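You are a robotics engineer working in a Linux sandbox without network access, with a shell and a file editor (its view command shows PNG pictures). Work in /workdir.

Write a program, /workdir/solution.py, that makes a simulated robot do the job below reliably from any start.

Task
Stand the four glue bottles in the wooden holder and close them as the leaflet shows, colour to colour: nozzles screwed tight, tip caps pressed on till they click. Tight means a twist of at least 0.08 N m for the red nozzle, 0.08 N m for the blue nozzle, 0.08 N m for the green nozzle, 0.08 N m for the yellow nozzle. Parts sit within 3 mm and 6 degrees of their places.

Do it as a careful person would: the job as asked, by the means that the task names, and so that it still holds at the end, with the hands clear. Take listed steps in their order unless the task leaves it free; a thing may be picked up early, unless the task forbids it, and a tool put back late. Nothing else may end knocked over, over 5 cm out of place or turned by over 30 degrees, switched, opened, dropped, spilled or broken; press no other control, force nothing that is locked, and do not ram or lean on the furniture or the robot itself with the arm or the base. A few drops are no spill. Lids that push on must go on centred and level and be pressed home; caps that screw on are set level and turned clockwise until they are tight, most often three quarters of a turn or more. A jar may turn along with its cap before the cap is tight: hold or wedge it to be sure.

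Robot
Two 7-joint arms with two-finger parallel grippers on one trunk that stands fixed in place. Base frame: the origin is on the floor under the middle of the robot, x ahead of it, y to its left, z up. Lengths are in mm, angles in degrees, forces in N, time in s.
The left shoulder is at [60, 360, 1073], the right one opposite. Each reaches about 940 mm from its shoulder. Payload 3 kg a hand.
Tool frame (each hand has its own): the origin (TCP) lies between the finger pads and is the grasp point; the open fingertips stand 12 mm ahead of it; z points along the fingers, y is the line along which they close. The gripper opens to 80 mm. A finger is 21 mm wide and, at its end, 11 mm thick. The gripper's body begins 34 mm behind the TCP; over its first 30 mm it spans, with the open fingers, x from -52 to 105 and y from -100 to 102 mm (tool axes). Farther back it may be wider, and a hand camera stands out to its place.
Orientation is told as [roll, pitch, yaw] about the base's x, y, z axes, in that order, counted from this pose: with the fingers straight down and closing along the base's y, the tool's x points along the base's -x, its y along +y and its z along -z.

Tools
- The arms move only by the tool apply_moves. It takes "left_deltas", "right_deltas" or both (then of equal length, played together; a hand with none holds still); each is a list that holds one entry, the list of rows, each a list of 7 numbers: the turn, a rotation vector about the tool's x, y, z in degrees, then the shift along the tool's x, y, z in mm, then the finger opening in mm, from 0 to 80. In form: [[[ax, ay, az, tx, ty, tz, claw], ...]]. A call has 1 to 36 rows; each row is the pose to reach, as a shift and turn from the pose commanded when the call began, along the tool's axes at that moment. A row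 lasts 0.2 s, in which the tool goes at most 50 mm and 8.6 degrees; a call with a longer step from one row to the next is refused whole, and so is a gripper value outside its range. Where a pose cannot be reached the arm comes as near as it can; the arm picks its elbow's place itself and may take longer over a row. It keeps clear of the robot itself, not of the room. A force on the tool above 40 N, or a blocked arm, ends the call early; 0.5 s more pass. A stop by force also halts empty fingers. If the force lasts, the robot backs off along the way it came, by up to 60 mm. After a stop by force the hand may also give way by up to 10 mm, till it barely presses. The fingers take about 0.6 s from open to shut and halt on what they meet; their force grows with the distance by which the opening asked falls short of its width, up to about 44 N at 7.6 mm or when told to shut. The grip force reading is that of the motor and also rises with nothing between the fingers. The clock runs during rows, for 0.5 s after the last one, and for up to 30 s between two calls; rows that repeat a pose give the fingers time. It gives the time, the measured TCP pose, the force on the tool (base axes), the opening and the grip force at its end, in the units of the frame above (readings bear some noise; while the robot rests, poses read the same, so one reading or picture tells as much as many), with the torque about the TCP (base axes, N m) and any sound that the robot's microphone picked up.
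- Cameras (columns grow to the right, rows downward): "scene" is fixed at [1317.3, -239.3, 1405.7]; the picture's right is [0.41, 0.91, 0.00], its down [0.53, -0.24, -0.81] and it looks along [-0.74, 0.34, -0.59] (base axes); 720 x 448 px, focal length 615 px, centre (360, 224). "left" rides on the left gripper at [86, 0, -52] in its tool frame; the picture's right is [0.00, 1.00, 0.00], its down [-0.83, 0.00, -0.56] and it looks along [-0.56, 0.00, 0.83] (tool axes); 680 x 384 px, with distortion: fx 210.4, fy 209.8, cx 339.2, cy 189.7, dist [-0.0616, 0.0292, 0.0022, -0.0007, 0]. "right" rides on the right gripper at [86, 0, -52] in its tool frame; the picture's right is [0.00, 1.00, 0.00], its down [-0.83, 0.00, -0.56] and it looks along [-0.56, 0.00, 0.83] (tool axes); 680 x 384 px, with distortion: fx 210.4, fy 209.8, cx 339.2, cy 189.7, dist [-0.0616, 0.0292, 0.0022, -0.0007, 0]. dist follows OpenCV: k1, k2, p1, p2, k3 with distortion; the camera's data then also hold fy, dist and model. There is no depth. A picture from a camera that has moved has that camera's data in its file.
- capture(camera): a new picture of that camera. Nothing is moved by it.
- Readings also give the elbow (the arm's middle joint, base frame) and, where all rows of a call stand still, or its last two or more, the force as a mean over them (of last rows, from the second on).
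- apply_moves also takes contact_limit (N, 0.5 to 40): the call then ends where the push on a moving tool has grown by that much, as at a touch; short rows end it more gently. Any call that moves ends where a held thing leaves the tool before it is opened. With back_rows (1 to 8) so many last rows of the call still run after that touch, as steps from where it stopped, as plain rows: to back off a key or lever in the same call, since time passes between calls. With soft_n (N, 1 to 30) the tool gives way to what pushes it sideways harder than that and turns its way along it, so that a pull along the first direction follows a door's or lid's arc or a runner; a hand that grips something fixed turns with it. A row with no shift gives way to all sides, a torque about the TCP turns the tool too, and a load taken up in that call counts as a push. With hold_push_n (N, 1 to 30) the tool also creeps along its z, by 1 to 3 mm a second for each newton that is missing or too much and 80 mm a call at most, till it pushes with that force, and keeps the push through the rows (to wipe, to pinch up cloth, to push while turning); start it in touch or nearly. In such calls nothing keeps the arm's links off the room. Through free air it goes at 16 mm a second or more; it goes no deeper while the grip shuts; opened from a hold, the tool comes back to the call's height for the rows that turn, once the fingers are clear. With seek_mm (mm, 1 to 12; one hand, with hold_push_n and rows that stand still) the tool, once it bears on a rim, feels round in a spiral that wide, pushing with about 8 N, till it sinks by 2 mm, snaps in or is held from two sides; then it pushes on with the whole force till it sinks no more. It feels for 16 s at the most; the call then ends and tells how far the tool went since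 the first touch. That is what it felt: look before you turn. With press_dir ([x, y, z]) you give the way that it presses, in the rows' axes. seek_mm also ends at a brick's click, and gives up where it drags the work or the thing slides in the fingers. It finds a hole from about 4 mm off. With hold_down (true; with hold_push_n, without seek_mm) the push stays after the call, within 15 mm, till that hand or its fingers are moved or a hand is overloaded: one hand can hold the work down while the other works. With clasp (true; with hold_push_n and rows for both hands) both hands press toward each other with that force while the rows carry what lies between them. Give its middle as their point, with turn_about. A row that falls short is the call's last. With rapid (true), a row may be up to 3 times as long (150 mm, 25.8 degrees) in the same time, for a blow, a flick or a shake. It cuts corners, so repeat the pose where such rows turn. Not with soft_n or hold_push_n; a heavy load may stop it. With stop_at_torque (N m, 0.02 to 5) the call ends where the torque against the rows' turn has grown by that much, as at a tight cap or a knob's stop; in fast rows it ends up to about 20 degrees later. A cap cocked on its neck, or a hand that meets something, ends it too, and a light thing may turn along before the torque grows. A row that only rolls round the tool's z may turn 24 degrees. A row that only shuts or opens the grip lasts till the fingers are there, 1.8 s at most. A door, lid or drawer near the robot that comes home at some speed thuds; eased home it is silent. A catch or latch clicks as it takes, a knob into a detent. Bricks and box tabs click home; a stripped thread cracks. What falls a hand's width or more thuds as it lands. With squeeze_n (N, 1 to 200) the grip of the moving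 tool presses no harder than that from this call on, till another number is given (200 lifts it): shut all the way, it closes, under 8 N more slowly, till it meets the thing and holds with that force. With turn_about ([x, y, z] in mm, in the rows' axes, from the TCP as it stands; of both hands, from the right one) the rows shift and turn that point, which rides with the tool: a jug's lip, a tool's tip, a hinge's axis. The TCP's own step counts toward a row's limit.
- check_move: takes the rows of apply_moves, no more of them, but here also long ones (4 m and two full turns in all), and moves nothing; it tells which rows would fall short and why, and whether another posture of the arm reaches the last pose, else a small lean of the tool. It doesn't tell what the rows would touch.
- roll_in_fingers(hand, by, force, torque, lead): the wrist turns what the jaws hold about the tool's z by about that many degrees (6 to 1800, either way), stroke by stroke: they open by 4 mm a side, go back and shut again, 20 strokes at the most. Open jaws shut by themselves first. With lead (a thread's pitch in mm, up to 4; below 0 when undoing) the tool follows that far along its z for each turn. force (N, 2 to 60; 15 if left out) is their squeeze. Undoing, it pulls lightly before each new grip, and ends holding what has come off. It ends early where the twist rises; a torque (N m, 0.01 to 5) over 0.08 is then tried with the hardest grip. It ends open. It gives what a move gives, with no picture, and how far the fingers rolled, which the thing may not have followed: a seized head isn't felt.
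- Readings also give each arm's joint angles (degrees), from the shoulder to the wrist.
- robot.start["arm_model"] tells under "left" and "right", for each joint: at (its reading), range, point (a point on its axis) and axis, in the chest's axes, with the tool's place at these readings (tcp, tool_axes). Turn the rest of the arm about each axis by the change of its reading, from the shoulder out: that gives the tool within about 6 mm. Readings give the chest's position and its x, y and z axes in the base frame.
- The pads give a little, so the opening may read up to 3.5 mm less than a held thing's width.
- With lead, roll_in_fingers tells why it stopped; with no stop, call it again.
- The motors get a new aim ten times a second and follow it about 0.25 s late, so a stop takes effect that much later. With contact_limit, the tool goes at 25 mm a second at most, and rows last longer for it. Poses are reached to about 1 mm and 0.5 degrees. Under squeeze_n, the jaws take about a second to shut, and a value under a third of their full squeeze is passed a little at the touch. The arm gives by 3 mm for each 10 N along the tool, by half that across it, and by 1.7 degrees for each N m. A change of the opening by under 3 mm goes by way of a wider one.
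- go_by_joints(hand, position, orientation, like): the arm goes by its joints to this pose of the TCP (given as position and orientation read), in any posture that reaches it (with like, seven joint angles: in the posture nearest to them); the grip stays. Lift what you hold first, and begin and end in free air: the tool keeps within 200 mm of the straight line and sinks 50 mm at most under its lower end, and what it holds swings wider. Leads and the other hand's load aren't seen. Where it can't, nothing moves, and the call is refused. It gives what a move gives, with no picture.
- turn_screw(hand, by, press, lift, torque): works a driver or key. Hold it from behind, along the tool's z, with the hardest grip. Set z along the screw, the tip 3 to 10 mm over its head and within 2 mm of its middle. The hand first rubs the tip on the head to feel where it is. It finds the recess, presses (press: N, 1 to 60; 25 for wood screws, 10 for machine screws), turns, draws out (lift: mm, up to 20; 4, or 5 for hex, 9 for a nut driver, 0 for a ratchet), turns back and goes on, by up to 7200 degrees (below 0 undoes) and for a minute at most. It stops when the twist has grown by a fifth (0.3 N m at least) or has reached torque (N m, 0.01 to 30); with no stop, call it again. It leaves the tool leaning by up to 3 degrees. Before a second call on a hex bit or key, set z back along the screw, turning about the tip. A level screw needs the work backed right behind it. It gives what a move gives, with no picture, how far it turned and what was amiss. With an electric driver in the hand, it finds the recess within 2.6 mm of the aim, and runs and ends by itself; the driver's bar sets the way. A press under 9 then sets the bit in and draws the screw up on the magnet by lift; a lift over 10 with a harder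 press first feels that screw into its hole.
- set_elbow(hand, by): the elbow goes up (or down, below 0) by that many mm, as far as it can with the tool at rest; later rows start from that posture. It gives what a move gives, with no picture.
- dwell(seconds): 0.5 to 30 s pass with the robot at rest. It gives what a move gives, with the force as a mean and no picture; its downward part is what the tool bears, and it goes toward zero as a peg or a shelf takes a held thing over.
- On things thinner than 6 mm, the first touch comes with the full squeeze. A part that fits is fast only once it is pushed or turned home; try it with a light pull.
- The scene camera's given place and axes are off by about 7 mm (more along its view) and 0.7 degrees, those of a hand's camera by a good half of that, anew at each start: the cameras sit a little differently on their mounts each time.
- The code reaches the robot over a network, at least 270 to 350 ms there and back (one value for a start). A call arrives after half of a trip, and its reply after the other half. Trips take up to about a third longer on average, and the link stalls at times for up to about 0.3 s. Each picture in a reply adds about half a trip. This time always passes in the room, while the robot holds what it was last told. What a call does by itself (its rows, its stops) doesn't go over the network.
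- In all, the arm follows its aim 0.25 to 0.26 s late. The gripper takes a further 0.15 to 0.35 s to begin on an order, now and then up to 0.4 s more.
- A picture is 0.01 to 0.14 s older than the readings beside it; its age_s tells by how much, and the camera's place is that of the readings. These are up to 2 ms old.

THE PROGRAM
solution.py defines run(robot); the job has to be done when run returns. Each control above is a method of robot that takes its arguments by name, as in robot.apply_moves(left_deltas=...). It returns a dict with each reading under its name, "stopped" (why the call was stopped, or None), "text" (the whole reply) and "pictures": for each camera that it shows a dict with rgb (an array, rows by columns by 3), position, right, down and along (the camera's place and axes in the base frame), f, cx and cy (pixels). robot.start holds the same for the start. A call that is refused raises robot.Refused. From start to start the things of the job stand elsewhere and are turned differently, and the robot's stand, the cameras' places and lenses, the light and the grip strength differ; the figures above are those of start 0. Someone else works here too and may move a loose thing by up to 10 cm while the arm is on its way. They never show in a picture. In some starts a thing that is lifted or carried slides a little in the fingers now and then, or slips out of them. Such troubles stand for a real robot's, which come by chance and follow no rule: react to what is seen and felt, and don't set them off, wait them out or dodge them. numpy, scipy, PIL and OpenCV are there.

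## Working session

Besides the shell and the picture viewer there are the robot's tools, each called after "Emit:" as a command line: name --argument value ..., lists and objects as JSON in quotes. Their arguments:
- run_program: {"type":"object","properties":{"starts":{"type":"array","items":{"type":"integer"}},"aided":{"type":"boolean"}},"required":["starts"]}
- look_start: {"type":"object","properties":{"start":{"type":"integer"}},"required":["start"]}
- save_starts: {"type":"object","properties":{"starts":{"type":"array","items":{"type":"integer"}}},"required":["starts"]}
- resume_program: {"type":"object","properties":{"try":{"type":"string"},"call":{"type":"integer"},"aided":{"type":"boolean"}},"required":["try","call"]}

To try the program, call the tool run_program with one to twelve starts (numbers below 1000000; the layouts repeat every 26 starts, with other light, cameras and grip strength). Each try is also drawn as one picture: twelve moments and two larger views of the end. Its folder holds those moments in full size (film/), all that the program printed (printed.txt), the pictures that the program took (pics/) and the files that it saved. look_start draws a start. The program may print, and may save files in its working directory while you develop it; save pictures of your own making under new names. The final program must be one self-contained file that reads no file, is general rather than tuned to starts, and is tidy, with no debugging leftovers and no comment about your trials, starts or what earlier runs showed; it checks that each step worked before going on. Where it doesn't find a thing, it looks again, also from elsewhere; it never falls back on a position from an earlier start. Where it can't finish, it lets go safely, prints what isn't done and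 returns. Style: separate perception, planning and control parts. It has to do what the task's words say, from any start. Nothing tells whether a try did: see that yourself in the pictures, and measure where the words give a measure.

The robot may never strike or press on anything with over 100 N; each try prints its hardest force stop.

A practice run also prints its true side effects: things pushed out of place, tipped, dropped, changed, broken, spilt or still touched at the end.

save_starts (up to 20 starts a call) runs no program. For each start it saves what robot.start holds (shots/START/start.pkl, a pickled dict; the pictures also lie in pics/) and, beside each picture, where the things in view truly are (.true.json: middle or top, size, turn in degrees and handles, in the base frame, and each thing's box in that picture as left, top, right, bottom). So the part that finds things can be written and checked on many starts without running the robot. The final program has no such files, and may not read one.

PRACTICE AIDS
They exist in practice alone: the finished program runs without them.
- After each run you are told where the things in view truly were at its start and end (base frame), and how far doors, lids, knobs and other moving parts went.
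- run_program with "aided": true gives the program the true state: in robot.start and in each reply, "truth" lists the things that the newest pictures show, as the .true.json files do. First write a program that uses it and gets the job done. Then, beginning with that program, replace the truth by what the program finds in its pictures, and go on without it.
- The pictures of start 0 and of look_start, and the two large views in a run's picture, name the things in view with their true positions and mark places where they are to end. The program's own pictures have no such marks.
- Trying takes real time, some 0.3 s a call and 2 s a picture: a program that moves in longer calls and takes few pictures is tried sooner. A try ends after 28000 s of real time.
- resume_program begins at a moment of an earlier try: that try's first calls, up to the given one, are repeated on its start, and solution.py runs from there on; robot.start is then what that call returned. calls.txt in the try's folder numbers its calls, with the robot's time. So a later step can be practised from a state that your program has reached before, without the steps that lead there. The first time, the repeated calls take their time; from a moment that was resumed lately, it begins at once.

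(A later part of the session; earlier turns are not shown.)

```bash
cd /workdir; cat src/c_edges.py src/d_holder.py src/e_shapes.py
```

```text
# ======================================================================================================================
# Perception: fitting models to edges
# ======================================================================================================================

@dataclass
class Edges:
    """Points on a model's edges, the edges' directions, the ways out of the surface, and the channel of each."""
    points: np.ndarray
    along: np.ndarray
    outward: np.ndarray
    channel: np.ndarray

    @staticmethod
    def of(points, along, outward, channel):
        points = np.asarray(points, float).reshape(-1, 3)
        return Edges(points, *(np.broadcast_to(np.asarray(v, float), points.shape) for v in (along, outward, channel)))

    @staticmethod
    def line(start, end, outward, channel, count):
        start, end = np.array(start, float), np.array(end, float)
        share = np.linspace(0.15, 0.85, count)[:, None]
        return Edges.of(start + share * (end - start), unit(end - start), outward, channel)

    @staticmethod
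    def join(pieces):
        return Edges(*(np.vstack([getattr(piece, name) for piece in pieces])
                       for name in ("points", "along", "outward", "channel")))

    def __getitem__(self, chosen):
        return Edges(self.points[chosen], self.along[chosen], self.outward[chosen], self.channel[chosen])


@dataclass
class Trace:
    """Where the edges of a model were found in one picture."""
    view: View
    points: np.ndarray
    found: np.ndarray
    normals: np.ndarray
    weights: np.ndarray
    sought: int

    def misses(self, frame, camera=None):
        """The distances in pixels, across the edges, between the model at this frame and what was found."""
        return ((self.view.project(frame(self.points), camera) - self.found) * self.normals).sum(1)


def trace_edges(view, model, frame, reach, solids=()):
    """Looks for each edge point of the model within reach (pixels) of where it is expected."""
    edges = model.edges(frame.inverse(view.camera.p))
    uv = view.project(frame(edges.points))
    spaced = np.unique(np.floor(uv / 2) @ (1.0, 1e4), return_index=True)[1]
    shown = spaced[view.shows(frame(edges.points[spaced]), solids)]
    edges, uv = edges[shown], uv[shown]
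    along = unit(view.project(frame(edges.points + 0.05 * edges.along)) - uv)
    normals = along[:, ::-1] * (1, -1)
    outward = view.project(frame(edges.points + 0.05 * edges.outward)) - uv
    normals *= np.where((normals * outward).sum(1) < 0, -1, 1)[:, None]
    steps = np.arange(-reach - 0.5, reach + 0.51, 0.5)
    probes = uv[:, None] + steps[:, None] * normals[:, None]
    slope = sum(sample(image, probes, cv2.INTER_CUBIC) * normals[:, None, [k]] for k, image in enumerate(view.slopes))
    response = np.where(edges.channel.any(1)[:, None], -(slope * edges.channel[:, None]).sum(2),
                        np.linalg.norm(slope, axis=2) * 0.6)
    before, middle, after = response[:, :-2], response[:, 1:-1], response[:, 2:]
    peaks = np.where((middle >= before) & (middle > after), middle, 0.0)
    rows = np.arange(len(uv))
    best = (peaks * np.exp(-0.5 * (steps[1:-1] / reach) ** 2)).argmax(1)
    a, b, c = before[rows, best], middle[rows, best], after[rows, best]
    offset = steps[1:-1][best] + 0.25 * (a - c) / np.minimum(a - 2 * b + c, -1e-9)
    weights = ramp(peaks[rows, best], 0.008, 0.035)
    good = weights > 0
    return Trace(view, edges.points[good], (uv + offset[:, None] * normals)[good], normals[good], weights[good],
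                 len(uv))


def solve_robustly(misses, weights, spread, scale, start=None):
    """The parameters that make the misses small; spread is how far each parameter may be expected to stray."""
    values = np.zeros(len(spread)) if start is None else np.array(start, float)
    for _ in range(5):
        now = misses(values)
        slopes = np.stack([(misses(values + 0.01 * e) - now) / 0.01 for e in np.eye(len(values))], 1)
        trust = weights / (1 + (now / scale) ** 2) / 0.5 ** 2
        stiffness = slopes.T @ (slopes * trust[:, None]) + np.diag(spread ** -2.0)
        values = values - np.linalg.solve(stiffness, slopes.T @ (trust * now) + values / spread ** 2)
    return values


@dataclass
class Fit:
    """A fitted pose and the share of the visible edges that agree with it."""
    frame: Frame
    agreement: float
    traces: list


def fit_model(model, frame, views, spread, solids=(), reaches=(4.0, 2.5, 1.5), pivot=None):
    """Moves the model onto its edges in the views. spread limits its shifts and turns along the pivot's axes."""
    spread, pivot = np.array(spread, float), pivot or frame
    free, local = spread > 0, pivot.inverse @ frame

    def placed(values):
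        change = np.zeros(6)
        change[free] = values
        return pivot @ Frame.step(change) @ local

    def misses(values):
        moved = placed(values)
        return np.concatenate([trace.misses(moved) for trace in traces])

    values = np.zeros(free.sum())
    for reach in reaches:
        traces = [trace_edges(view, model, placed(values), reach, solids) for view in views]
        weights = np.concatenate([trace.weights for trace in traces])
        values = solve_robustly(misses, weights, spread[free], 0.3 * reach, values)
    agreement = (np.abs(misses(values)) < 0.8).sum() / max(sum(trace.sought for trace in traces), 12)
    return Fit(placed(values), float(agreement), traces)

# ======================================================================================================================
# Perception: the holder, and the cameras' mounts
# ======================================================================================================================

@dataclass
class Holder:
    frame: Frame
    order: tuple

    @property
    def table(self):
        return float(self.frame.p[2])

    def pocket(self, colour):
        """The frame of a bottle that stands in the pocket of this colour."""
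        return self.frame @ Frame.upright(POCKET_X[self.order.index(colour)], 0.0, HOLDER_PLATE[2], 90.0)

    def mark(self, colour):
        """The corners of the colour mark beside a pocket."""
        xs = POCKET_X[self.order.index(colour)] + POCKET_SIZE[0] * np.array([-0.5, 0.5])
        return self.frame(list(itertools.product(xs, MARK_Y, HOLDER_SIZE[2:])))

    @property
    def solids(self):
        return [Solid.box(size * (-0.5, -0.5, 0), size * (0.5, 0.5, 1)).at(self.frame)
                for size in (HOLDER_SIZE, HOLDER_PLATE)]

    def edges(self, eye):
        """The edges of the pockets' mouths and of the colour marks, and the top's outline against the table."""
        (length, width, top), (short, long) = HOLDER_SIZE * (0.5, 0.5, 1), POCKET_SIZE / 2
        pieces = []
        for x, colour in zip(POCKET_X, self.order):
            pieces.append(Edges.line((x - short, long, top), (x + short, long, top), (0, 1, 0), CHANNELS["dark"], 5))
            for side in (-1, 1):
                at = x + side * short
                pieces.append(Edges.line((at, -long, top), (at, long, top), (side, 0, 0), CHANNELS["dark"], 8))
                pieces.append(Edges.line((at, MARK_Y[0], top), (at, MARK_Y[1], top), (side, 0, 0), CHANNELS[colour], 2))
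            pieces.append(Edges.line((x - short, MARK_Y[1], top), (x + short, MARK_Y[1], top), (0, 1, 0),
                                     CHANNELS[colour], 4))
        for x in (POCKET_X[:-1] + POCKET_X[1:]) / 2:
            for side in (-1, 1):
                if side * eye[1] < width - 10:
                    pieces.append(Edges.line((x - short, side * width, top), (x + short, side * width, top),
                                             (0, side, 0), CHANNELS["wood"], 5))
        return Edges.join(pieces)


def holder_guesses(view):
    """Poses (x, y, z, yaw) that put two of the holder's marks on two coloured patches of the picture."""
    patches = [(colour, uv) for colour in COLOURS for uv in view.blobs(colour)]
    if len(patches) < 2:
        return np.zeros((0, 4))
    rays = view.rays([uv for _, uv in patches])
    names = np.array([colour for colour, _ in patches])[rays[:, 2] < -0.25]
    rays = rays[rays[:, 2] < -0.25]
    spread = rays[:, :2] / -rays[:, 2:]
    first, second = np.nonzero(names[:, None] != names)
    gap = spread[second] - spread[first]
    guesses = []
    for i, j in ((0, 3), (0, 2), (1, 3)):
        drop = (POCKET_X[j] - POCKET_X[i]) / np.maximum(np.linalg.norm(gap, axis=1), 1e-6)
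        along = unit(gap)
        middle = (view.camera.p[:2] + drop[:, None] * spread[first] - POCKET_X[i] * along
                  - np.mean(MARK_Y) * along[:, ::-1] * (-1, 1))
        guesses.append(np.c_[middle, view.camera.p[2] - drop - HOLDER_SIZE[2],
                             np.degrees(np.arctan2(along[:, 1], along[:, 0]))])
    guesses = np.vstack(guesses)
    return guesses[(np.abs(guesses[:, 2] - 750) < 150) & (np.linalg.norm(guesses[:, :2], axis=1) < 1100)]


def spot_holder(view):
    """The likeliest holder in one picture, as a fit, or None."""
    guesses = holder_guesses(view)
    if not len(guesses):
        return None
    cos, sin = (f(np.radians(guesses[:, 3:])) for f in (np.cos, np.sin))

    def read(image, xs, ys):
        x, y = (grid.ravel() for grid in np.meshgrid(xs, ys, indexing="ij"))
        points = np.stack([cos * x - sin * y, sin * x + cos * y, 0 * cos * x + HOLDER_SIZE[2]], -1)
        return sample(image, view.project(points + guesses[:, None, :3]))

    walls, rail = POCKET_X[:-1] + 32, [np.mean(MARK_Y)]
    marks = np.stack([read(view.colour[colour], (POCKET_X[:, None] + (-9, 0, 9)).ravel(), rail)
                      .reshape(-1, 4, 3).mean(2) for colour in COLOURS], 2)
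    orders = np.array(list(itertools.permutations(range(4))))
    match = marks[:, np.arange(4), orders].mean(2)
    wood = np.c_[read(view.colour["wood"], walls, (-36, -15, 15)), read(view.colour["wood"], POCKET_X, [36])].mean(1)
    value = view.colour["bright"]
    hollow = ramp(read(value, POCKET_X, (-15, 15)).mean(1) / (read(value, walls, (-15, 15)).mean(1) + 1e-3), 1.0, 0.6)
    score = match.max(1) * wood * (0.3 + 0.7 * hollow)
    best = None
    for k in np.argsort(-score)[:3]:
        if score[k] > 0.12:
            holder = Holder(Frame.upright(*guesses[k]), tuple(COLOURS[c] for c in orders[match[k].argmax()]))
            fit = fit_model(holder, holder.frame, [view], (30, 30, 30, 0.3, 0.3, 10), (), (7.0, 5.0, 3.0, 2.0, 1.5))
            if fit.agreement > 0.45 and (best is None or fit.agreement > best[1].agreement):
                best = Holder(fit.frame, holder.order), fit
    return best


def calibrate(views):
    """Finds the holder, if it shows, together with the cameras' true mounts, from pictures at different hand poses."""
    spotted = [found for found in map(spot_holder, views) if found]
    if not spotted:
        return None
    holder = max(spotted, key=lambda found: found[1].agreement)[0]
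    middle = np.median([found.frame.p for found, _ in spotted], axis=0)
    holder = Holder(Frame.upright(*middle, holder.frame.yaw), holder.order)
    traces = [fit.traces[0] for found, fit in spotted if np.linalg.norm(found.frame.p - middle) < 40]
    mounts = list(dict.fromkeys(view.mount for view in views))
    spread = np.r_[30.0, 30.0, 30.0, 5.0, np.tile([4.0, 4.0, 4.0, 0.5, 0.5, 0.5], len(mounts))]
    origin = holder.frame

    def unpack(values):
        for mount, change in zip(mounts, values[4:].reshape(-1, 6)):
            mount.error = Frame.step(change)
        return origin @ Frame.upright(*values[:4])

    def misses(values):
        frame = unpack(values)
        return np.concatenate([trace.misses(frame) for trace in traces])

    values = None
    for scale, reach in ((4.0, 0), (1.0, 2.5), (0.6, 1.5), (0.4, 0)):
        values = solve_robustly(misses, np.concatenate([trace.weights for trace in traces]), spread, scale, values)
        holder = Holder(unpack(values), holder.order)
        if reach:
            traces = [trace_edges(view, holder, holder.frame, reach) for view in views]
    return holder



# ======================================================================================================================
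# Perception: the shapes of the parts
# ======================================================================================================================

class Shape:
    """A part as a mesh of rings round its z axis, from the foot up, with some faces painted in its colour."""

    def __init__(self, kind, levels, spacing, painted, pieces):
        self.kind = kind
        coarse = np.array([np.c_[outline, np.full(len(outline), z)] for z, outline in levels])
        self.size = np.ptp(coarse, axis=(0, 1))
        self.solids = [Solid.around(coarse[list(piece), ::2].reshape(-1, 3)) for piece in pieces]
        rings = [coarse[0] * (1e-3, 1e-3, 1), coarse[0]]
        for low, high in zip(coarse, coarse[1:]):
            rings += list(np.linspace(low, high, int(np.linalg.norm(high - low, axis=1).mean() / spacing) + 2)[1:])
        rings = np.array(rings + [coarse[-1] * (1e-3, 1e-3, 1)])
        beside = np.roll(rings, -1, axis=1)
        across = np.cross(beside[1:] - rings[:-1], rings[1:] - beside[:-1]).reshape(-1, 3)
        self.middles = (rings[:-1] + rings[1:] + beside[:-1] + beside[1:]).reshape(-1, 3) / 4
        self.normals, self.areas = unit(across), np.linalg.norm(across, axis=1) / 2
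        self.paint = painted(self.middles)
        self.middle = self.middles[self.paint].mean(0)
        faces = np.arange(len(self.areas)).reshape(-1, rings.shape[1])
        starts = np.vstack([rings[1:-1].reshape(-1, 3), beside[:-1].reshape(-1, 3)])
        ends = np.vstack([beside[1:-1].reshape(-1, 3), beside[1:].reshape(-1, 3)])
        self.seams, self.seam_ways = (starts + ends) / 2, unit(ends - starts)
        self.seam_faces = (np.r_[faces[:-1].ravel(), faces.ravel()],
                           np.r_[faces[1:].ravel(), np.roll(faces, -1, axis=1).ravel()])

    def edges(self, eye, colour):
        """The outline and the borders of the paint, as seen from the eye."""
        facing = (unit(eye - self.middles) * self.normals).sum(1)
        first, second = self.seam_faces
        outline = (facing[first] > 0) != (facing[second] > 0)
        border = (np.minimum(facing[first], facing[second]) > 0.2) & (self.paint[first] != self.paint[second])
        inner = np.where(np.where(outline, facing[first] > 0, self.paint[first]), first, second)
        outward = np.where(outline[:, None], self.normals[first] + self.normals[second],
                           self.seams - self.middles[inner])
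        edges = Edges(self.seams, self.seam_ways, unit(outward), self.paint[inner, None] * np.array(CHANNELS[colour]))
        edges = edges[outline | border]
        for solid in self.solids:
            edges = edges[~solid.hides(edges.points, eye, -0.5)]
        return edges

    @cached_property
    def template(self):
        """Points, normals and kinds: 0 on the paint, 1 on the bare surface, 2 just off the paint's outline."""
        chance = np.random.default_rng(0)
        chosen = [chance.choice(np.nonzero(group)[0], count, p=self.areas[group] / self.areas[group].sum())
                  for group, count in ((self.paint, 70), (~self.paint, 30)) if group.any()]
        faces = np.concatenate(chosen)
        ways = unit(chance.normal(size=(70, 3)))
        paint = self.middles[self.paint]
        halo = paint[(ways @ paint.T).argmax(1)] + 4.0 * ways
        return (np.vstack([self.middles[faces], halo]), np.vstack([self.normals[faces], ways]),
                np.r_[~self.paint[faces], np.full(len(halo), 2)])


def round_shape(kind, profile, painted_up_to, pieces):
    levels = [(z, circle(radius, 32)[:, :2]) for z, radius in profile]
    return Shape(kind, levels, 3.0, lambda points: points[:, 2] <= painted_up_to, pieces)


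def bottle_shape():
    half, power = np.array([28.5, 14.8]), 4.45
    label, panel, band = (20.0, 10.0, 62.1), (16.6, 15.0, 30.7), (29.0, 66.2, 77.8)
    xs = np.r_[half[0] * np.cos(np.radians([0, 2, 8, 17, 28, 40, 52])) ** (2 / power), label[0], panel[0], 11.5, 5.5]
    quarter = np.c_[xs, half[1] * np.maximum(1 - (xs / half[0]) ** power, 0) ** (1 / power)]
    side = np.vstack([quarter, (0.0, half[1]), quarter[:0:-1] * (-1, 1)])
    body = np.vstack([side, -side])
    neck = unit(body / half)
    levels = [(0.0, body * (1 - 4.0 / half)), (1.2, body * (1 - 1.2 / half))]
    levels += [(z, body) for z in (4.0, label[1], *panel[1:], label[2], *band[1:], 81.0)]
    levels += [(81.0 + 9.3 * np.sin(a), np.cos(a) * body + (1 - np.cos(a)) * 12.4 * neck) for a in np.radians([30, 60, 90])]
    levels += [(94.6, 12.4 * neck), (94.7, 10.2 * neck), (106.0, 10.2 * neck)]

    def painted(points):
        x, z = np.abs(points[:, 0]), points[:, 2]
        within = [(x < reach) & (z > low) & (z < high) for reach, low, high in (label, panel, band)]
        return within[0] & ~within[1] | within[2]

    return Shape("bottle", levels, 7.0, painted, [(0, 2, 9, 11, 12), (14, 15)])


BOTTLE = bottle_shape()
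NOZZLE = round_shape("nozzle", [(0.0, 14.35), (14.45, 14.3), (14.46, 5.2), (22.0, 5.05), (34.0, 1.7)], 14.46,
                     [(0, 1), (2, 3, 4)])
CAP = round_shape("tip cap", [(0.0, 8.25), (14.0, 8.05), (22.4, 6.6), (24.7, 3.9)], 25.0, [(0, 1, 2, 3)])
SHAPES = (BOTTLE, NOZZLE, CAP)

# How each shape can lie when it has fallen over, as turns from upright.
FALLEN = {BOTTLE: (("x", 90), ("y", 90), ("x", 65), ("x", 110)), NOZZLE: (("y", 90), ("y", 123)),
          CAP: (("y", 90), ("y", 180))}
# Heights of a part's foot over the foot of what it goes on: at the first touch of a miss, set on, and home.
RIM = {BOTTLE: 30.0, NOZZLE: 106.0, CAP: 34.0}
SET = {BOTTLE: 0.0, NOZZLE: 102.0, CAP: 16.0}
HOME = {BOTTLE: 0.0, NOZZLE: 96.0, CAP: 15.0}
THREAD_LEAD = 3.0
NECK_WIDTH = 22.0


def resting(shape, axes, level):
    """The frame of the shape with these axes that just touches the level."""
    return Frame((level - (shape.seams @ axes.T)[:, 2].min()) * UP, axes)


@dataclass(eq=False)
class Part:
    """One of the things to put together: where it is, if that is known, and how the work on it has gone."""
    shape: Shape
    colour: str
    frame: Frame = None
    last_place: np.ndarray = None
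    placed: bool = False
    done: bool = False
    setbacks: int = 0
    vain_searches: int = 0
    failed_grasps: list = field(default_factory=list)

    def __str__(self):
        return f"{self.colour} {self.shape.kind}"

    def edges(self, eye):
        return self.shape.edges(eye, self.colour)

    @property
    def solids(self):
        return [solid.at(self.frame) for solid in self.shape.solids] if self.frame else []

    @property
    def stage(self):
        """The number of parts under it in a finished bottle."""
        return SHAPES.index(self.shape)

    @property
    def fallen(self):
        return self.frame is not None and self.frame.lean > 12

    @property
    def on_edge(self):
        """Whether it is a bottle that lies on a narrow side."""
        return self.shape is BOTTLE and abs(self.frame.R[2, 0]) > 0.7

    def forget(self, place=None):
        """Notes that the part is no longer where it was; it was last at this place, if one is given."""
        self.last_place = self.frame.p if place is None else place
        self.frame, self.placed, self.done = None, False, False
```

```bash
cd /workdir; cat src/f_search.py src/g_room.py src/h_kin.py
```

```text
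# ======================================================================================================================
# Perception: searching for a part
# ======================================================================================================================

def likeness(part, places, axes, masks, solids):
    """For each pose of the part, how well its colour fills its own paint and stays off the rest.

    masks holds the views, each with the pixels that count in it.
    """
    points, normals, kinds = part.shape.template
    world = places[:, None] + points @ axes.transpose(0, 2, 1)
    normals = normals @ axes.transpose(0, 2, 1)
    middles = world[:, kinds == 0].mean(1)
    total, weight = np.zeros(len(places)), np.zeros(len(places))
    for view, mask in masks.items():
        sight = view.camera.p - middles
        facing = (normals @ unit(sight)[:, :, None])[..., 0]
        share = np.where(kinds == 2, 0.7 * (np.abs(facing) < 0.3), np.maximum(facing, 0.0))
        uv = view.project(world)
        seen = share * sample(mask, uv)
        coloured = seen * sample(view.colour[part.colour], uv)
        on, off = (coloured[:, group].sum(1) / (seen[:, group].sum(1) + 1e-6) for group in (kinds == 0, kinds > 0))
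        trust = (seen.sum(1) / share.sum(1)) ** 2 * np.minimum(1.0, 250.0 / np.linalg.norm(sight, axis=1)) ** 2
        trust *= view.shows(middles, solids)
        total, weight = total + trust * (on - off), weight + trust
    return total / (weight + 0.1)


def candidates(part, height, masks):
    """Points at this height that the views show in the part's colour."""
    spots = [np.zeros((0, 3))]
    for view, mask in masks.items():
        patches = view.blobs(part.colour, mask)
        if len(patches):
            rays = view.rays(patches)
            rays = rays[rays[:, 2] < -0.3]
            spots.append(view.camera.p + rays * ((height - view.camera.p[2]) / rays[:, 2:]))
    spots = np.vstack(spots)
    return spots[np.unique(np.floor(spots[:, :2] / 6), axis=0, return_index=True)[1]]


def best_apart(shape, middles, axes, scores, count):
    """The numbers of the best poses, leaving out each that is much like a better one."""
    broad = (axes[:, :, None, 0] * axes[:, None, :, 0]).reshape(-1, 9) * (shape is BOTTLE)
    marks = np.c_[middles / shape.size[0] * 2, 1.5 * axes[:, :, 2], 1.5 * broad]
    chosen, left = [], np.argsort(-scores)
    while len(left) and len(chosen) < count:
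        chosen.append(left[0])
        left = left[np.linalg.norm(marks[left] - marks[left[0]], axis=1) > 1]
    return np.array(chosen)


def search(part, rests, masks, solids, near, radius):
    """The likeliest few poses of the part round a place, each with its likeness.

    It sets out from the given ways to rest. A single one is kept to; from several, the pose may stray every way.
    """
    shape, chance, loose = part.shape, np.random.default_rng(0), len(rests) > 1
    spins = turn("z", np.arange(0.0, 360.0 if loose else 180.0, 30.0 if loose or shape is BOTTLE else 180.0)[:, None])
    seeds = [(spot, spin @ rest.R) for rest in rests for spot in candidates(part, rest(shape.middle)[2], masks)
             if np.linalg.norm((spot - near)[:2]) < radius for spin in spins]
    if not seeds:
        return []
    middles, axes = map(np.array, zip(*seeds))
    shifts, turns = np.array([1, 1, 0.5 * loose]) * shape.size[0] / 6, np.array([0.7 * loose, 0.7 * loose, 1]) * 15.0
    for keep, spread in ((20, 1.0), (12, 0.8), (8, 0.5), (6, 0.3), (5, 0.15), (5, 0.0)):
        places = middles - axes @ shape.middle
        scores = likeness(part, places, axes, masks, solids)
        scores -= np.min([solid.distance(middles) for solid in solids], axis=0) < 3
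        best = best_apart(shape, middles, axes, scores, keep)
        found = [(Frame(places[k], axes[k]), float(scores[k])) for k in best]
        parents = np.repeat(best, 16 + 24 * loose)
        strays = spread * chance.normal(size=(2, len(parents), 3))
        middles = np.vstack([middles[best], middles[parents] + shifts * strays[0]])
        axes = np.vstack([axes[best], Rotation.from_rotvec(turns * strays[1], degrees=True).as_matrix() @ axes[parents]])
    return found


# ======================================================================================================================
# Perception: whatever else stands on the table
# ======================================================================================================================

BOARD_HEIGHT = 400.0


def textured_points(views):
    """Points in space, from features that two pictures show alike."""
    sift, found = cv2.SIFT_create(1500, contrastThreshold=0.02), []
    for view in views:
        grey = cv2.cvtColor(view.rgb, cv2.COLOR_RGB2GRAY)
        keys, descriptors = sift.detectAndCompute(grey, view.open_mask)
        if len(keys) > 1:
            found.append((view.camera.p, view.rays([key.pt for key in keys]), descriptors))
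    points = [np.zeros((0, 3))]
    for (eye, rays, descriptors), (other_eye, other_rays, other_descriptors) in itertools.combinations(found, 2):
        pairs = np.array([(best.queryIdx, best.trainIdx) for best, second
                          in cv2.BFMatcher().knnMatch(descriptors, other_descriptors, k=2)
                          if best.distance < 0.8 * second.distance], int).reshape(-1, 2)
        a, b = rays[pairs[:, 0]], other_rays[pairs[:, 1]]
        across = np.cross(a, b)
        sine = np.linalg.norm(across, axis=1) + 1e-9
        reach, other_reach = ((np.cross(other_eye - eye, ray) * across).sum(1) / sine ** 2 for ray in (b, a))
        gap = np.abs(across @ (other_eye - eye)) / sine
        good = (sine > 0.15) & (np.minimum(reach, other_reach) > 60) & (gap < 0.003 * (reach + other_reach))
        points.append((eye + reach[:, None] * a)[good])
    return np.vstack(points)


def standing_boards(points, table):
    """Solids under the flat, upright or leaning things that many of the points lie on, such as the leaflet."""
    chance, boards = np.random.default_rng(0), []
    points = points[(points[:, 2] > table + 20) & (points[:, 2] < table + BOARD_HEIGHT)]
    while len(points) >= 40:
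        corners = points[chance.integers(len(points), size=(600, 3))]
        normals = unit(np.cross(corners[:, 1] - corners[:, 0], corners[:, 2] - corners[:, 0]))
        near = np.abs(normals @ points.T - (normals * corners[:, 0]).sum(1)[:, None]) < 4.0
        near = near[(near.sum(1) * (np.abs(normals[:, 2]) < 0.8) * normals.any(1)).argmax()]
        if near.sum() < 40:
            break
        middle = points[near].mean(0)
        normal = np.linalg.svd(points[near] - middle, full_matrices=False)[2][2]
        along = unit(np.cross(normal, UP))
        slope = np.cross(along, normal)
        ends = np.percentile((points[near] - middle) @ along, (1, 99)) + (-120.0, 120.0)
        levels = (table, table + BOARD_HEIGHT)
        board = Solid.around([middle + end * along + (level - middle[2]) / slope[2] * slope + side * normal
                              for end in ends for level in levels for side in (-3.0, 3.0)]).down_to(table)
        if np.ptp(np.percentile(points[near] @ along, (10, 90))) > 1.5 * BOTTLE.size[0]:
            boards.append(board)
            near |= board.distance(points) < 15
        points = points[~near]
    return boards


def low_heaps(points, table):
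    """Solids round the clusters of points that lie a little over the table."""
    points = points[(points[:, 2] > table + 7) & (points[:, 2] < table + 40)]
    count, labels = connected_components(cdist(points, points) < 30)
    heaps = []
    for cluster in (points[labels == label] for label in range(count)):
        if len(cluster) >= 4 and np.ptp(cluster, axis=0).max() > 15:
            top = (cluster[:, None] + circle(14.0, 8)).reshape(-1, 3) * (1, 1, 0) + (np.median(cluster[:, 2]) + 3) * UP
            heaps.append(Solid.around(np.vstack([top, top * (1, 1, 0) + table * UP])))
    return heaps


# ======================================================================================================================
# Perception: what is known of the whole scene
# ======================================================================================================================

CLEARLY_SEEN = 0.55
SURELY_SEEN = 0.75


class Scene:
    """The holder, the twelve parts and the things that only have to be kept clear of."""

    def __init__(self, holder, views):
        self.holder, self.table = holder, holder.table
        self.parts = {(shape, colour): Part(shape, colour) for shape in SHAPES for colour in holder.order}
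        self.boards, self.heaps = [], []
        for part in self.parts.values():
            self.find(part, views, holder.frame.p, 480.0)
        self.standing_room = [part.frame.p for part in self.parts.values() if part.frame]
        points = textured_points(views)
        self.unexplained = points[np.linalg.norm(points - holder.frame.p, axis=1) < 700]
        self.map_surroundings()

    def map_surroundings(self):
        """Makes boards and heaps of the points in space that belong to none of the known things."""
        for solid in self.solids():
            self.unexplained = self.unexplained[solid.distance(self.unexplained) > 12]
        points = self.unexplained
        self.boards = standing_boards(points, self.table)
        for board in self.boards:
            points = points[board.distance(points) > 15]
        self.heaps = low_heaps(points, self.table)

    def solids(self, *without):
        """The holder and the parts whose places are known."""
        return self.holder.solids + [solid for part in self.parts.values() if part not in without for solid in part.solids]

    @property
    def known_table(self):
        """A solid over the part of the table that things have been seen to stand on."""
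        places = [*self.standing_room, *self.holder.solids[1].corners, *(heap.corners.mean(0) for heap in self.heaps)]
        return Solid.around([(x, y, self.table + z) for x, y, _ in places for z in (-BOARD_HEIGHT, BOARD_HEIGHT)])

    def on_table(self, seat):
        return seat.p[2] < self.table + 1

    def base(self, part):
        """The part that this one goes on; None for a bottle."""
        return None if part.shape is BOTTLE else self.parts[SHAPES[part.stage - 1], part.colour]

    def seat(self, part, heights):
        """The part's frame at one of the heights RIM, SET or HOME over what it goes on."""
        under = self.base(part).frame if self.base(part) else self.holder.pocket(part.colour)
        return Frame.upright(*under((0.0, 0.0, heights[part.shape])), under.yaw)

    def home(self, part):
        """The part's frame when the job is done."""
        height = sum(HOME[shape] for shape in SHAPES[:part.stage + 1])
        return self.holder.pocket(part.colour).shifted(height * UP)

    def refit(self, part, frame, views, shift, rise=0.0, lean=0.0):
        """Fits the part to the views; shift and rise (mm) and lean (degrees) are how far it may be from the frame."""
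        spread = (shift, shift, rise, lean, lean, 2 * shift * (part.shape is BOTTLE or frame.lean > 5))
        pivot = Frame.upright(*frame(part.shape.middle))
        return fit_model(part, frame, views, spread, self.solids(part), (6.0, 4.0, 2.5, 1.5), pivot)

    def masks(self, part, views):
        """For each view, the pixels that do not show some other known thing of the part's colour."""
        painted = [other.frame(other.shape.middles[other.shape.paint]) for other in self.parts.values()
                   if other is not part and other.colour == part.colour and other.frame]
        return {view: view.without(view.open_mask, [self.holder.mark(part.colour), *painted]) for view in views}

    def best_pose(self, part, views, near, radius, fallen=False):
        """Searches the views for the part round a place. Gives how clearly it shows, and its frame or None.

        It is taken to stand on the table; if it may have fallen, also to lie there or to have landed on the holder.
        """
        anyhow = [resting(part.shape, turn(*how), self.table + height)
                  for how in (("x", 0), *FALLEN[part.shape]) for height in (0.0, HOLDER_SIZE[2])]
        best, masks = (CLEARLY_SEEN, None), self.masks(part, views)
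        for rests, play in [(anyhow[:1], 0.0)] + fallen * [(anyhow, 6.0)]:
            for frame, score in search(part, rests, masks, self.solids(part) + self.boards, near, radius):
                if score > 0.2 and best[0] < SURELY_SEEN:
                    fit = self.refit(part, frame, views, 4.0, play, 2 * play)
                    best = max(best, (fit.agreement + 0.25 * score - 0.01 * play, fit.frame), key=FIRST)
        return best

    def find(self, part, views, near, radius, fallen=False):
        """Notes where the part is, if the views show it clearly round this place."""
        _, frame = self.best_pose(part, views, near, radius, fallen)
        part.frame = frame or part.frame
        return frame is not None

    def find_on_seat(self, part, views):
        """Whether a part whose place is not known sits where it belongs."""
        if self.base(part) is None or self.base(part).done:
            part.frame = self.seat(part, SET)
            part.placed = self.is_seated(part, views) and (part.shape is CAP or self.looks_like(part, views) > 0.2)
            part.frame = part.frame if part.placed else None
        return part.placed

    def is_seated(self, part, views):
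        """Measures a part on its seat, and tells whether it is there."""
        outlined = self.measure_stack(part, views)
        return self.covers_spout(part, views) if part.shape is CAP else outlined

    def covers_spout(self, cap, views):
        """Whether the nozzle's white spout is hidden under the cap's colour."""
        nozzle = self.base(cap)
        spout = nozzle.frame(np.outer(np.linspace(20.0, 30.0, 11), UP))
        shown = [(view, spout[view.shows(spout, self.solids(cap, nozzle))]) for view in views]
        colour = np.concatenate([sample(view.colour[cap.colour], view.project(points)) for view, points in shown])
        return len(colour) > 3 and colour.mean() > 0.5

    def looks_like(self, part, views):
        return likeness(part, part.frame.p[None], part.frame.R[None], self.masks(part, views), self.solids(part))[0]

    def confirm(self, part, view):
        """Whether the part is about where it was. If it has not moved, the old and the new measure count alike."""
        fit = self.refit(part, part.frame, [view], 4.0)
        if fit.agreement > 0.45:
            change = (part.frame.inverse @ fit.frame).change
            part.frame = part.frame @ Frame.step(change / 2) if np.linalg.norm(change[:3]) < 2.5 else fit.frame
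        return fit.agreement > 0.45

    def measure_seat(self, part, view):
        """Where the part is to be set, measured afresh in the view; None if what it goes on does not show there."""
        if self.base(part):
            return self.seat(part, SET) if self.measure_stack(self.base(part), [view]) else None
        parts = [solid for other in self.parts.values() for solid in other.solids]
        fit = fit_model(self.holder, self.holder.frame, [view], (0.7, 0.7, 0, 0, 0, 0.2), parts, (2.5, 1.5))
        return Holder(fit.frame, self.holder.order).pocket(part.colour) if fit.agreement > 0.3 else None

    def measure_stack(self, part, views):
        """Measures a part on its seat together with those under it. Tells whether it is there."""
        base = self.base(part)
        if base:
            proud = self.proud(part)
            self.measure_stack(base, views)
            part.frame = self.seat(part, HOME).shifted(proud * UP)
        fit = self.refit(part, part.frame, views, 0.5 if base else 1.2, 3.0 if base else 0.0)
        if fit.agreement > 0.4:
            part.frame = fit.frame
        return fit.agreement > 0.4

    def proud(self, part):
        """How far the part stands over its home."""
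        return float(part.frame.p[2] - self.seat(part, HOME).p[2])

    def follow_moved(self, views, measured):
        """Looks for the loose parts, besides the one just measured, that the views show to be gone."""
        for part in self.parts.values():
            if part.frame and not part.placed and part is not measured:
                points, solids = part.frame(part.shape.template[0][:70]), self.solids(part)
                showing = [view for view in views if np.linalg.norm(part.frame.p - view.camera.p) < 330
                           and view.shows(points, solids).mean() > 0.7]
                faded = showing and self.looks_like(part, showing) < 0.1
                if (faded or len(showing) > 1) and self.refit(part, part.frame, showing, 1.0).agreement < 0.4:
                    found = self.find(part, views, part.frame.p, 160.0, fallen=len(views) > 1)
                    if faded and not found:
                        part.forget()

    def in_hand(self, part, held, view):
        """The part's frame in the tool's, measured in the view; None if it does not show between the fingers.

        One picture tells little of the distance, so the part is first taken to have only slid downward, if at all.
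        """
        pivot, large = Frame.upright(*view.tool.p, HandPose.nearest(view.tool).yaw), part.shape is BOTTLE
        slid = [(0, 0, -drop, 0, 0, 0) for drop in (0, 5, 10)], (0, 0.5, 3, 0.3 * large, 3 * large, 0.5 * large)
        swung = [(ahead, 0, -drop, 0, pitch, 0) for ahead in (0, -7, 7) for drop in (0, 7, -5, 14)
                 for pitch in (0, -15, 15, -30, 30)], (3, 0.5, 3, 0.3, 5, 0.5)
        for (changes, spread), least in ((slid, 0.44 if large else 0.35), (swung, 0.55)):
            best = (least, None)
            for change in changes:
                guess = pivot @ Frame.step(change) @ pivot.inverse @ view.tool @ held
                fit = fit_model(part, guess, [view], spread, (), (6.0, 4.0, 2.5, 1.5), pivot)
                best = max(best, (fit.agreement - 0.01 * abs(change[2]), fit.frame), key=FIRST)
                if best[0] > 0.65:
                    break
            if best[1]:
                return view.tool.inverse @ best[1]
        return None

# ======================================================================================================================
# Planning: what an arm can reach
# ======================================================================================================================

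WRIST_RADIUS = 54.0
WRIST_LENGTH = 207.0
WRIST_OFFSET = 88.0
ARM_LENGTH = 725.0


class Chain:
    """An arm's kinematics, from the model that the robot gives."""

    def __init__(self, model, chest):
        self.zero = np.array(model["at"], float)
        self.limits = np.array(model["range"], float)
        self.points = chest(model["point"])
        self.axes = unit(np.array(model["axis"], float) @ chest.R.T)
        self.tool = chest @ Frame(np.array(model["tcp"], float),
                                  Rotation.from_matrix(np.array(model["tool_axes"], float).T).as_matrix())
        self.shoulder = self.points[0]
        self.sense = float(np.sign(self.shoulder[1] - chest.p[1]))

    def forward(self, joints):
        """The tool's frame, and a point on each joint's axis with the axis."""
        p, R, axes, points = np.zeros(3), np.eye(3), [], []
        for axis, point, angle in zip(self.axes, self.points, np.radians(joints - self.zero)):
            axes.append(R @ axis)
            points.append(p + R @ point)
            R = R @ cv2.Rodrigues(axis * angle)[0]
            p = points[-1] - R @ point
        return Frame(p, R) @ self.tool, np.array(points), np.array(axes)

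    def azimuth(self, point):
        return heading(point - self.shoulder)

    def wound(self, pose, wrist=None):
        """The same pose, its yaw counted as the last joint would wind to it (or has wound, at that angle)."""
        middle = self.azimuth(pose.p) + self.sense * (self.limits[6].mean() if wrist is None else wrist)
        return HandPose(pose.p, middle + wrap(pose.yaw - middle), pose.tilt)

    def may_reach(self, pose):
        """A quick test that rules out the poses that are plainly too far away."""
        way = pose.frame((0.0, 0.0, -WRIST_LENGTH)) - self.shoulder
        return np.hypot(np.linalg.norm(way[:2]) - WRIST_OFFSET, way[2]) < ARM_LENGTH

    def solve(self, pose):
        """The joints of the elbow-up posture at this pose, or None where it is out of reach."""
        if not self.may_reach(pose):
            return None
        azimuth = self.azimuth(pose.frame((0.0, 0.0, -WRIST_LENGTH)))
        joints = np.array([-self.sense * azimuth, 25.0, 0.0, 105.0, 0.0, 50.0,
                           self.sense * (self.wound(pose).yaw - azimuth)])
        scale, goal = np.array([1, 1, 1, 5, 5, 5.0]), pose.frame
        for _ in range(25):
            tool, points, axes = self.forward(joints)
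            error = np.r_[goal.p - tool.p, np.degrees(cv2.Rodrigues(goal.R @ tool.R.T)[0].ravel())] * scale
            if np.linalg.norm(error) < 0.5:
                return joints
            jacobian = np.vstack([np.radians(np.cross(axes, tool.p - points)).T, axes.T])
            jacobian = np.delete(jacobian * scale[:, None], 2, axis=1)
            step = np.linalg.solve(jacobian.T @ jacobian + 0.05 * np.eye(6), jacobian.T @ error)
            joints = joints + np.insert(step * min(1.0, 25 / np.abs(step).max()), 2, 0.0)
        return None

    def spare(self, joints):
        """Degrees to spare before a joint's limit, a stretched elbow or a straight wrist; negative if none."""
        if joints is None:
            return -90.0
        return float(min((joints - self.limits[:, 0]).min() - 8, (self.limits[:, 1] - joints).min() - 8,
                         joints[3] - 34, joints[5] - 2))

    def ease(self, pose):
        return self.spare(self.solve(pose))

    def wrist_balls(self, joints):
        """The middles of balls, WRIST_RADIUS in size, that hold the wrist's housing and the forearm."""
        tool, points, _ = self.forward(joints)
        bulge = unit(np.cross(points[5] - tool.p, tool.R[:, 2]))
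        forearm = np.linspace(points[5], points[3], 6)[1:4]
        return np.vstack([points[5] + np.outer((-15, 30, 75), bulge), forearm, forearm[0] + 60 * bulge])

    def nearest_easy(self, pose):
        """The pose, drawn towards the shoulder as far as it takes to be within easy reach."""
        inward = unit((self.shoulder - pose.p) * (1, 1, 0))
        for distance in range(0, 240, 20):
            if self.ease(pose.shifted(distance * inward)) > 12:
                return pose.shifted(distance * inward)
        return None

    @property
    def rest(self):
        """High in front of the own shoulder, out of the other arm's way."""
        return HandPose(self.shoulder + (250.0, 0.0, 330.0), 0.0)


# Wrist angle, tilt, height over the table, and offset of the hand from the spot, along its view and along the holder.
SURVEY = ((80, 15, 230, 0, -70), (35, -12, 175, -50, 40), (-10, 20, 270, -30, 0), (-85, 0, 200, -20, 80),
          (-130, 25, 175, 30, 0), (-170, 5, 220, -20, -70))


def survey_poses(chain, holder):
    """Hand poses from which the holder and the table round it are seen from all sides."""
    for wrist, tilt, height, ahead, along in SURVEY:
        yaw = chain.azimuth(holder.frame.p) + chain.sense * wrist
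        spot = holder.frame((along, 0.0, height)) + turn("z", yaw)[:, 0] * ahead
        pose = chain.nearest_easy(HandPose(spot, yaw, tilt))
        if pose:
            yield pose
```

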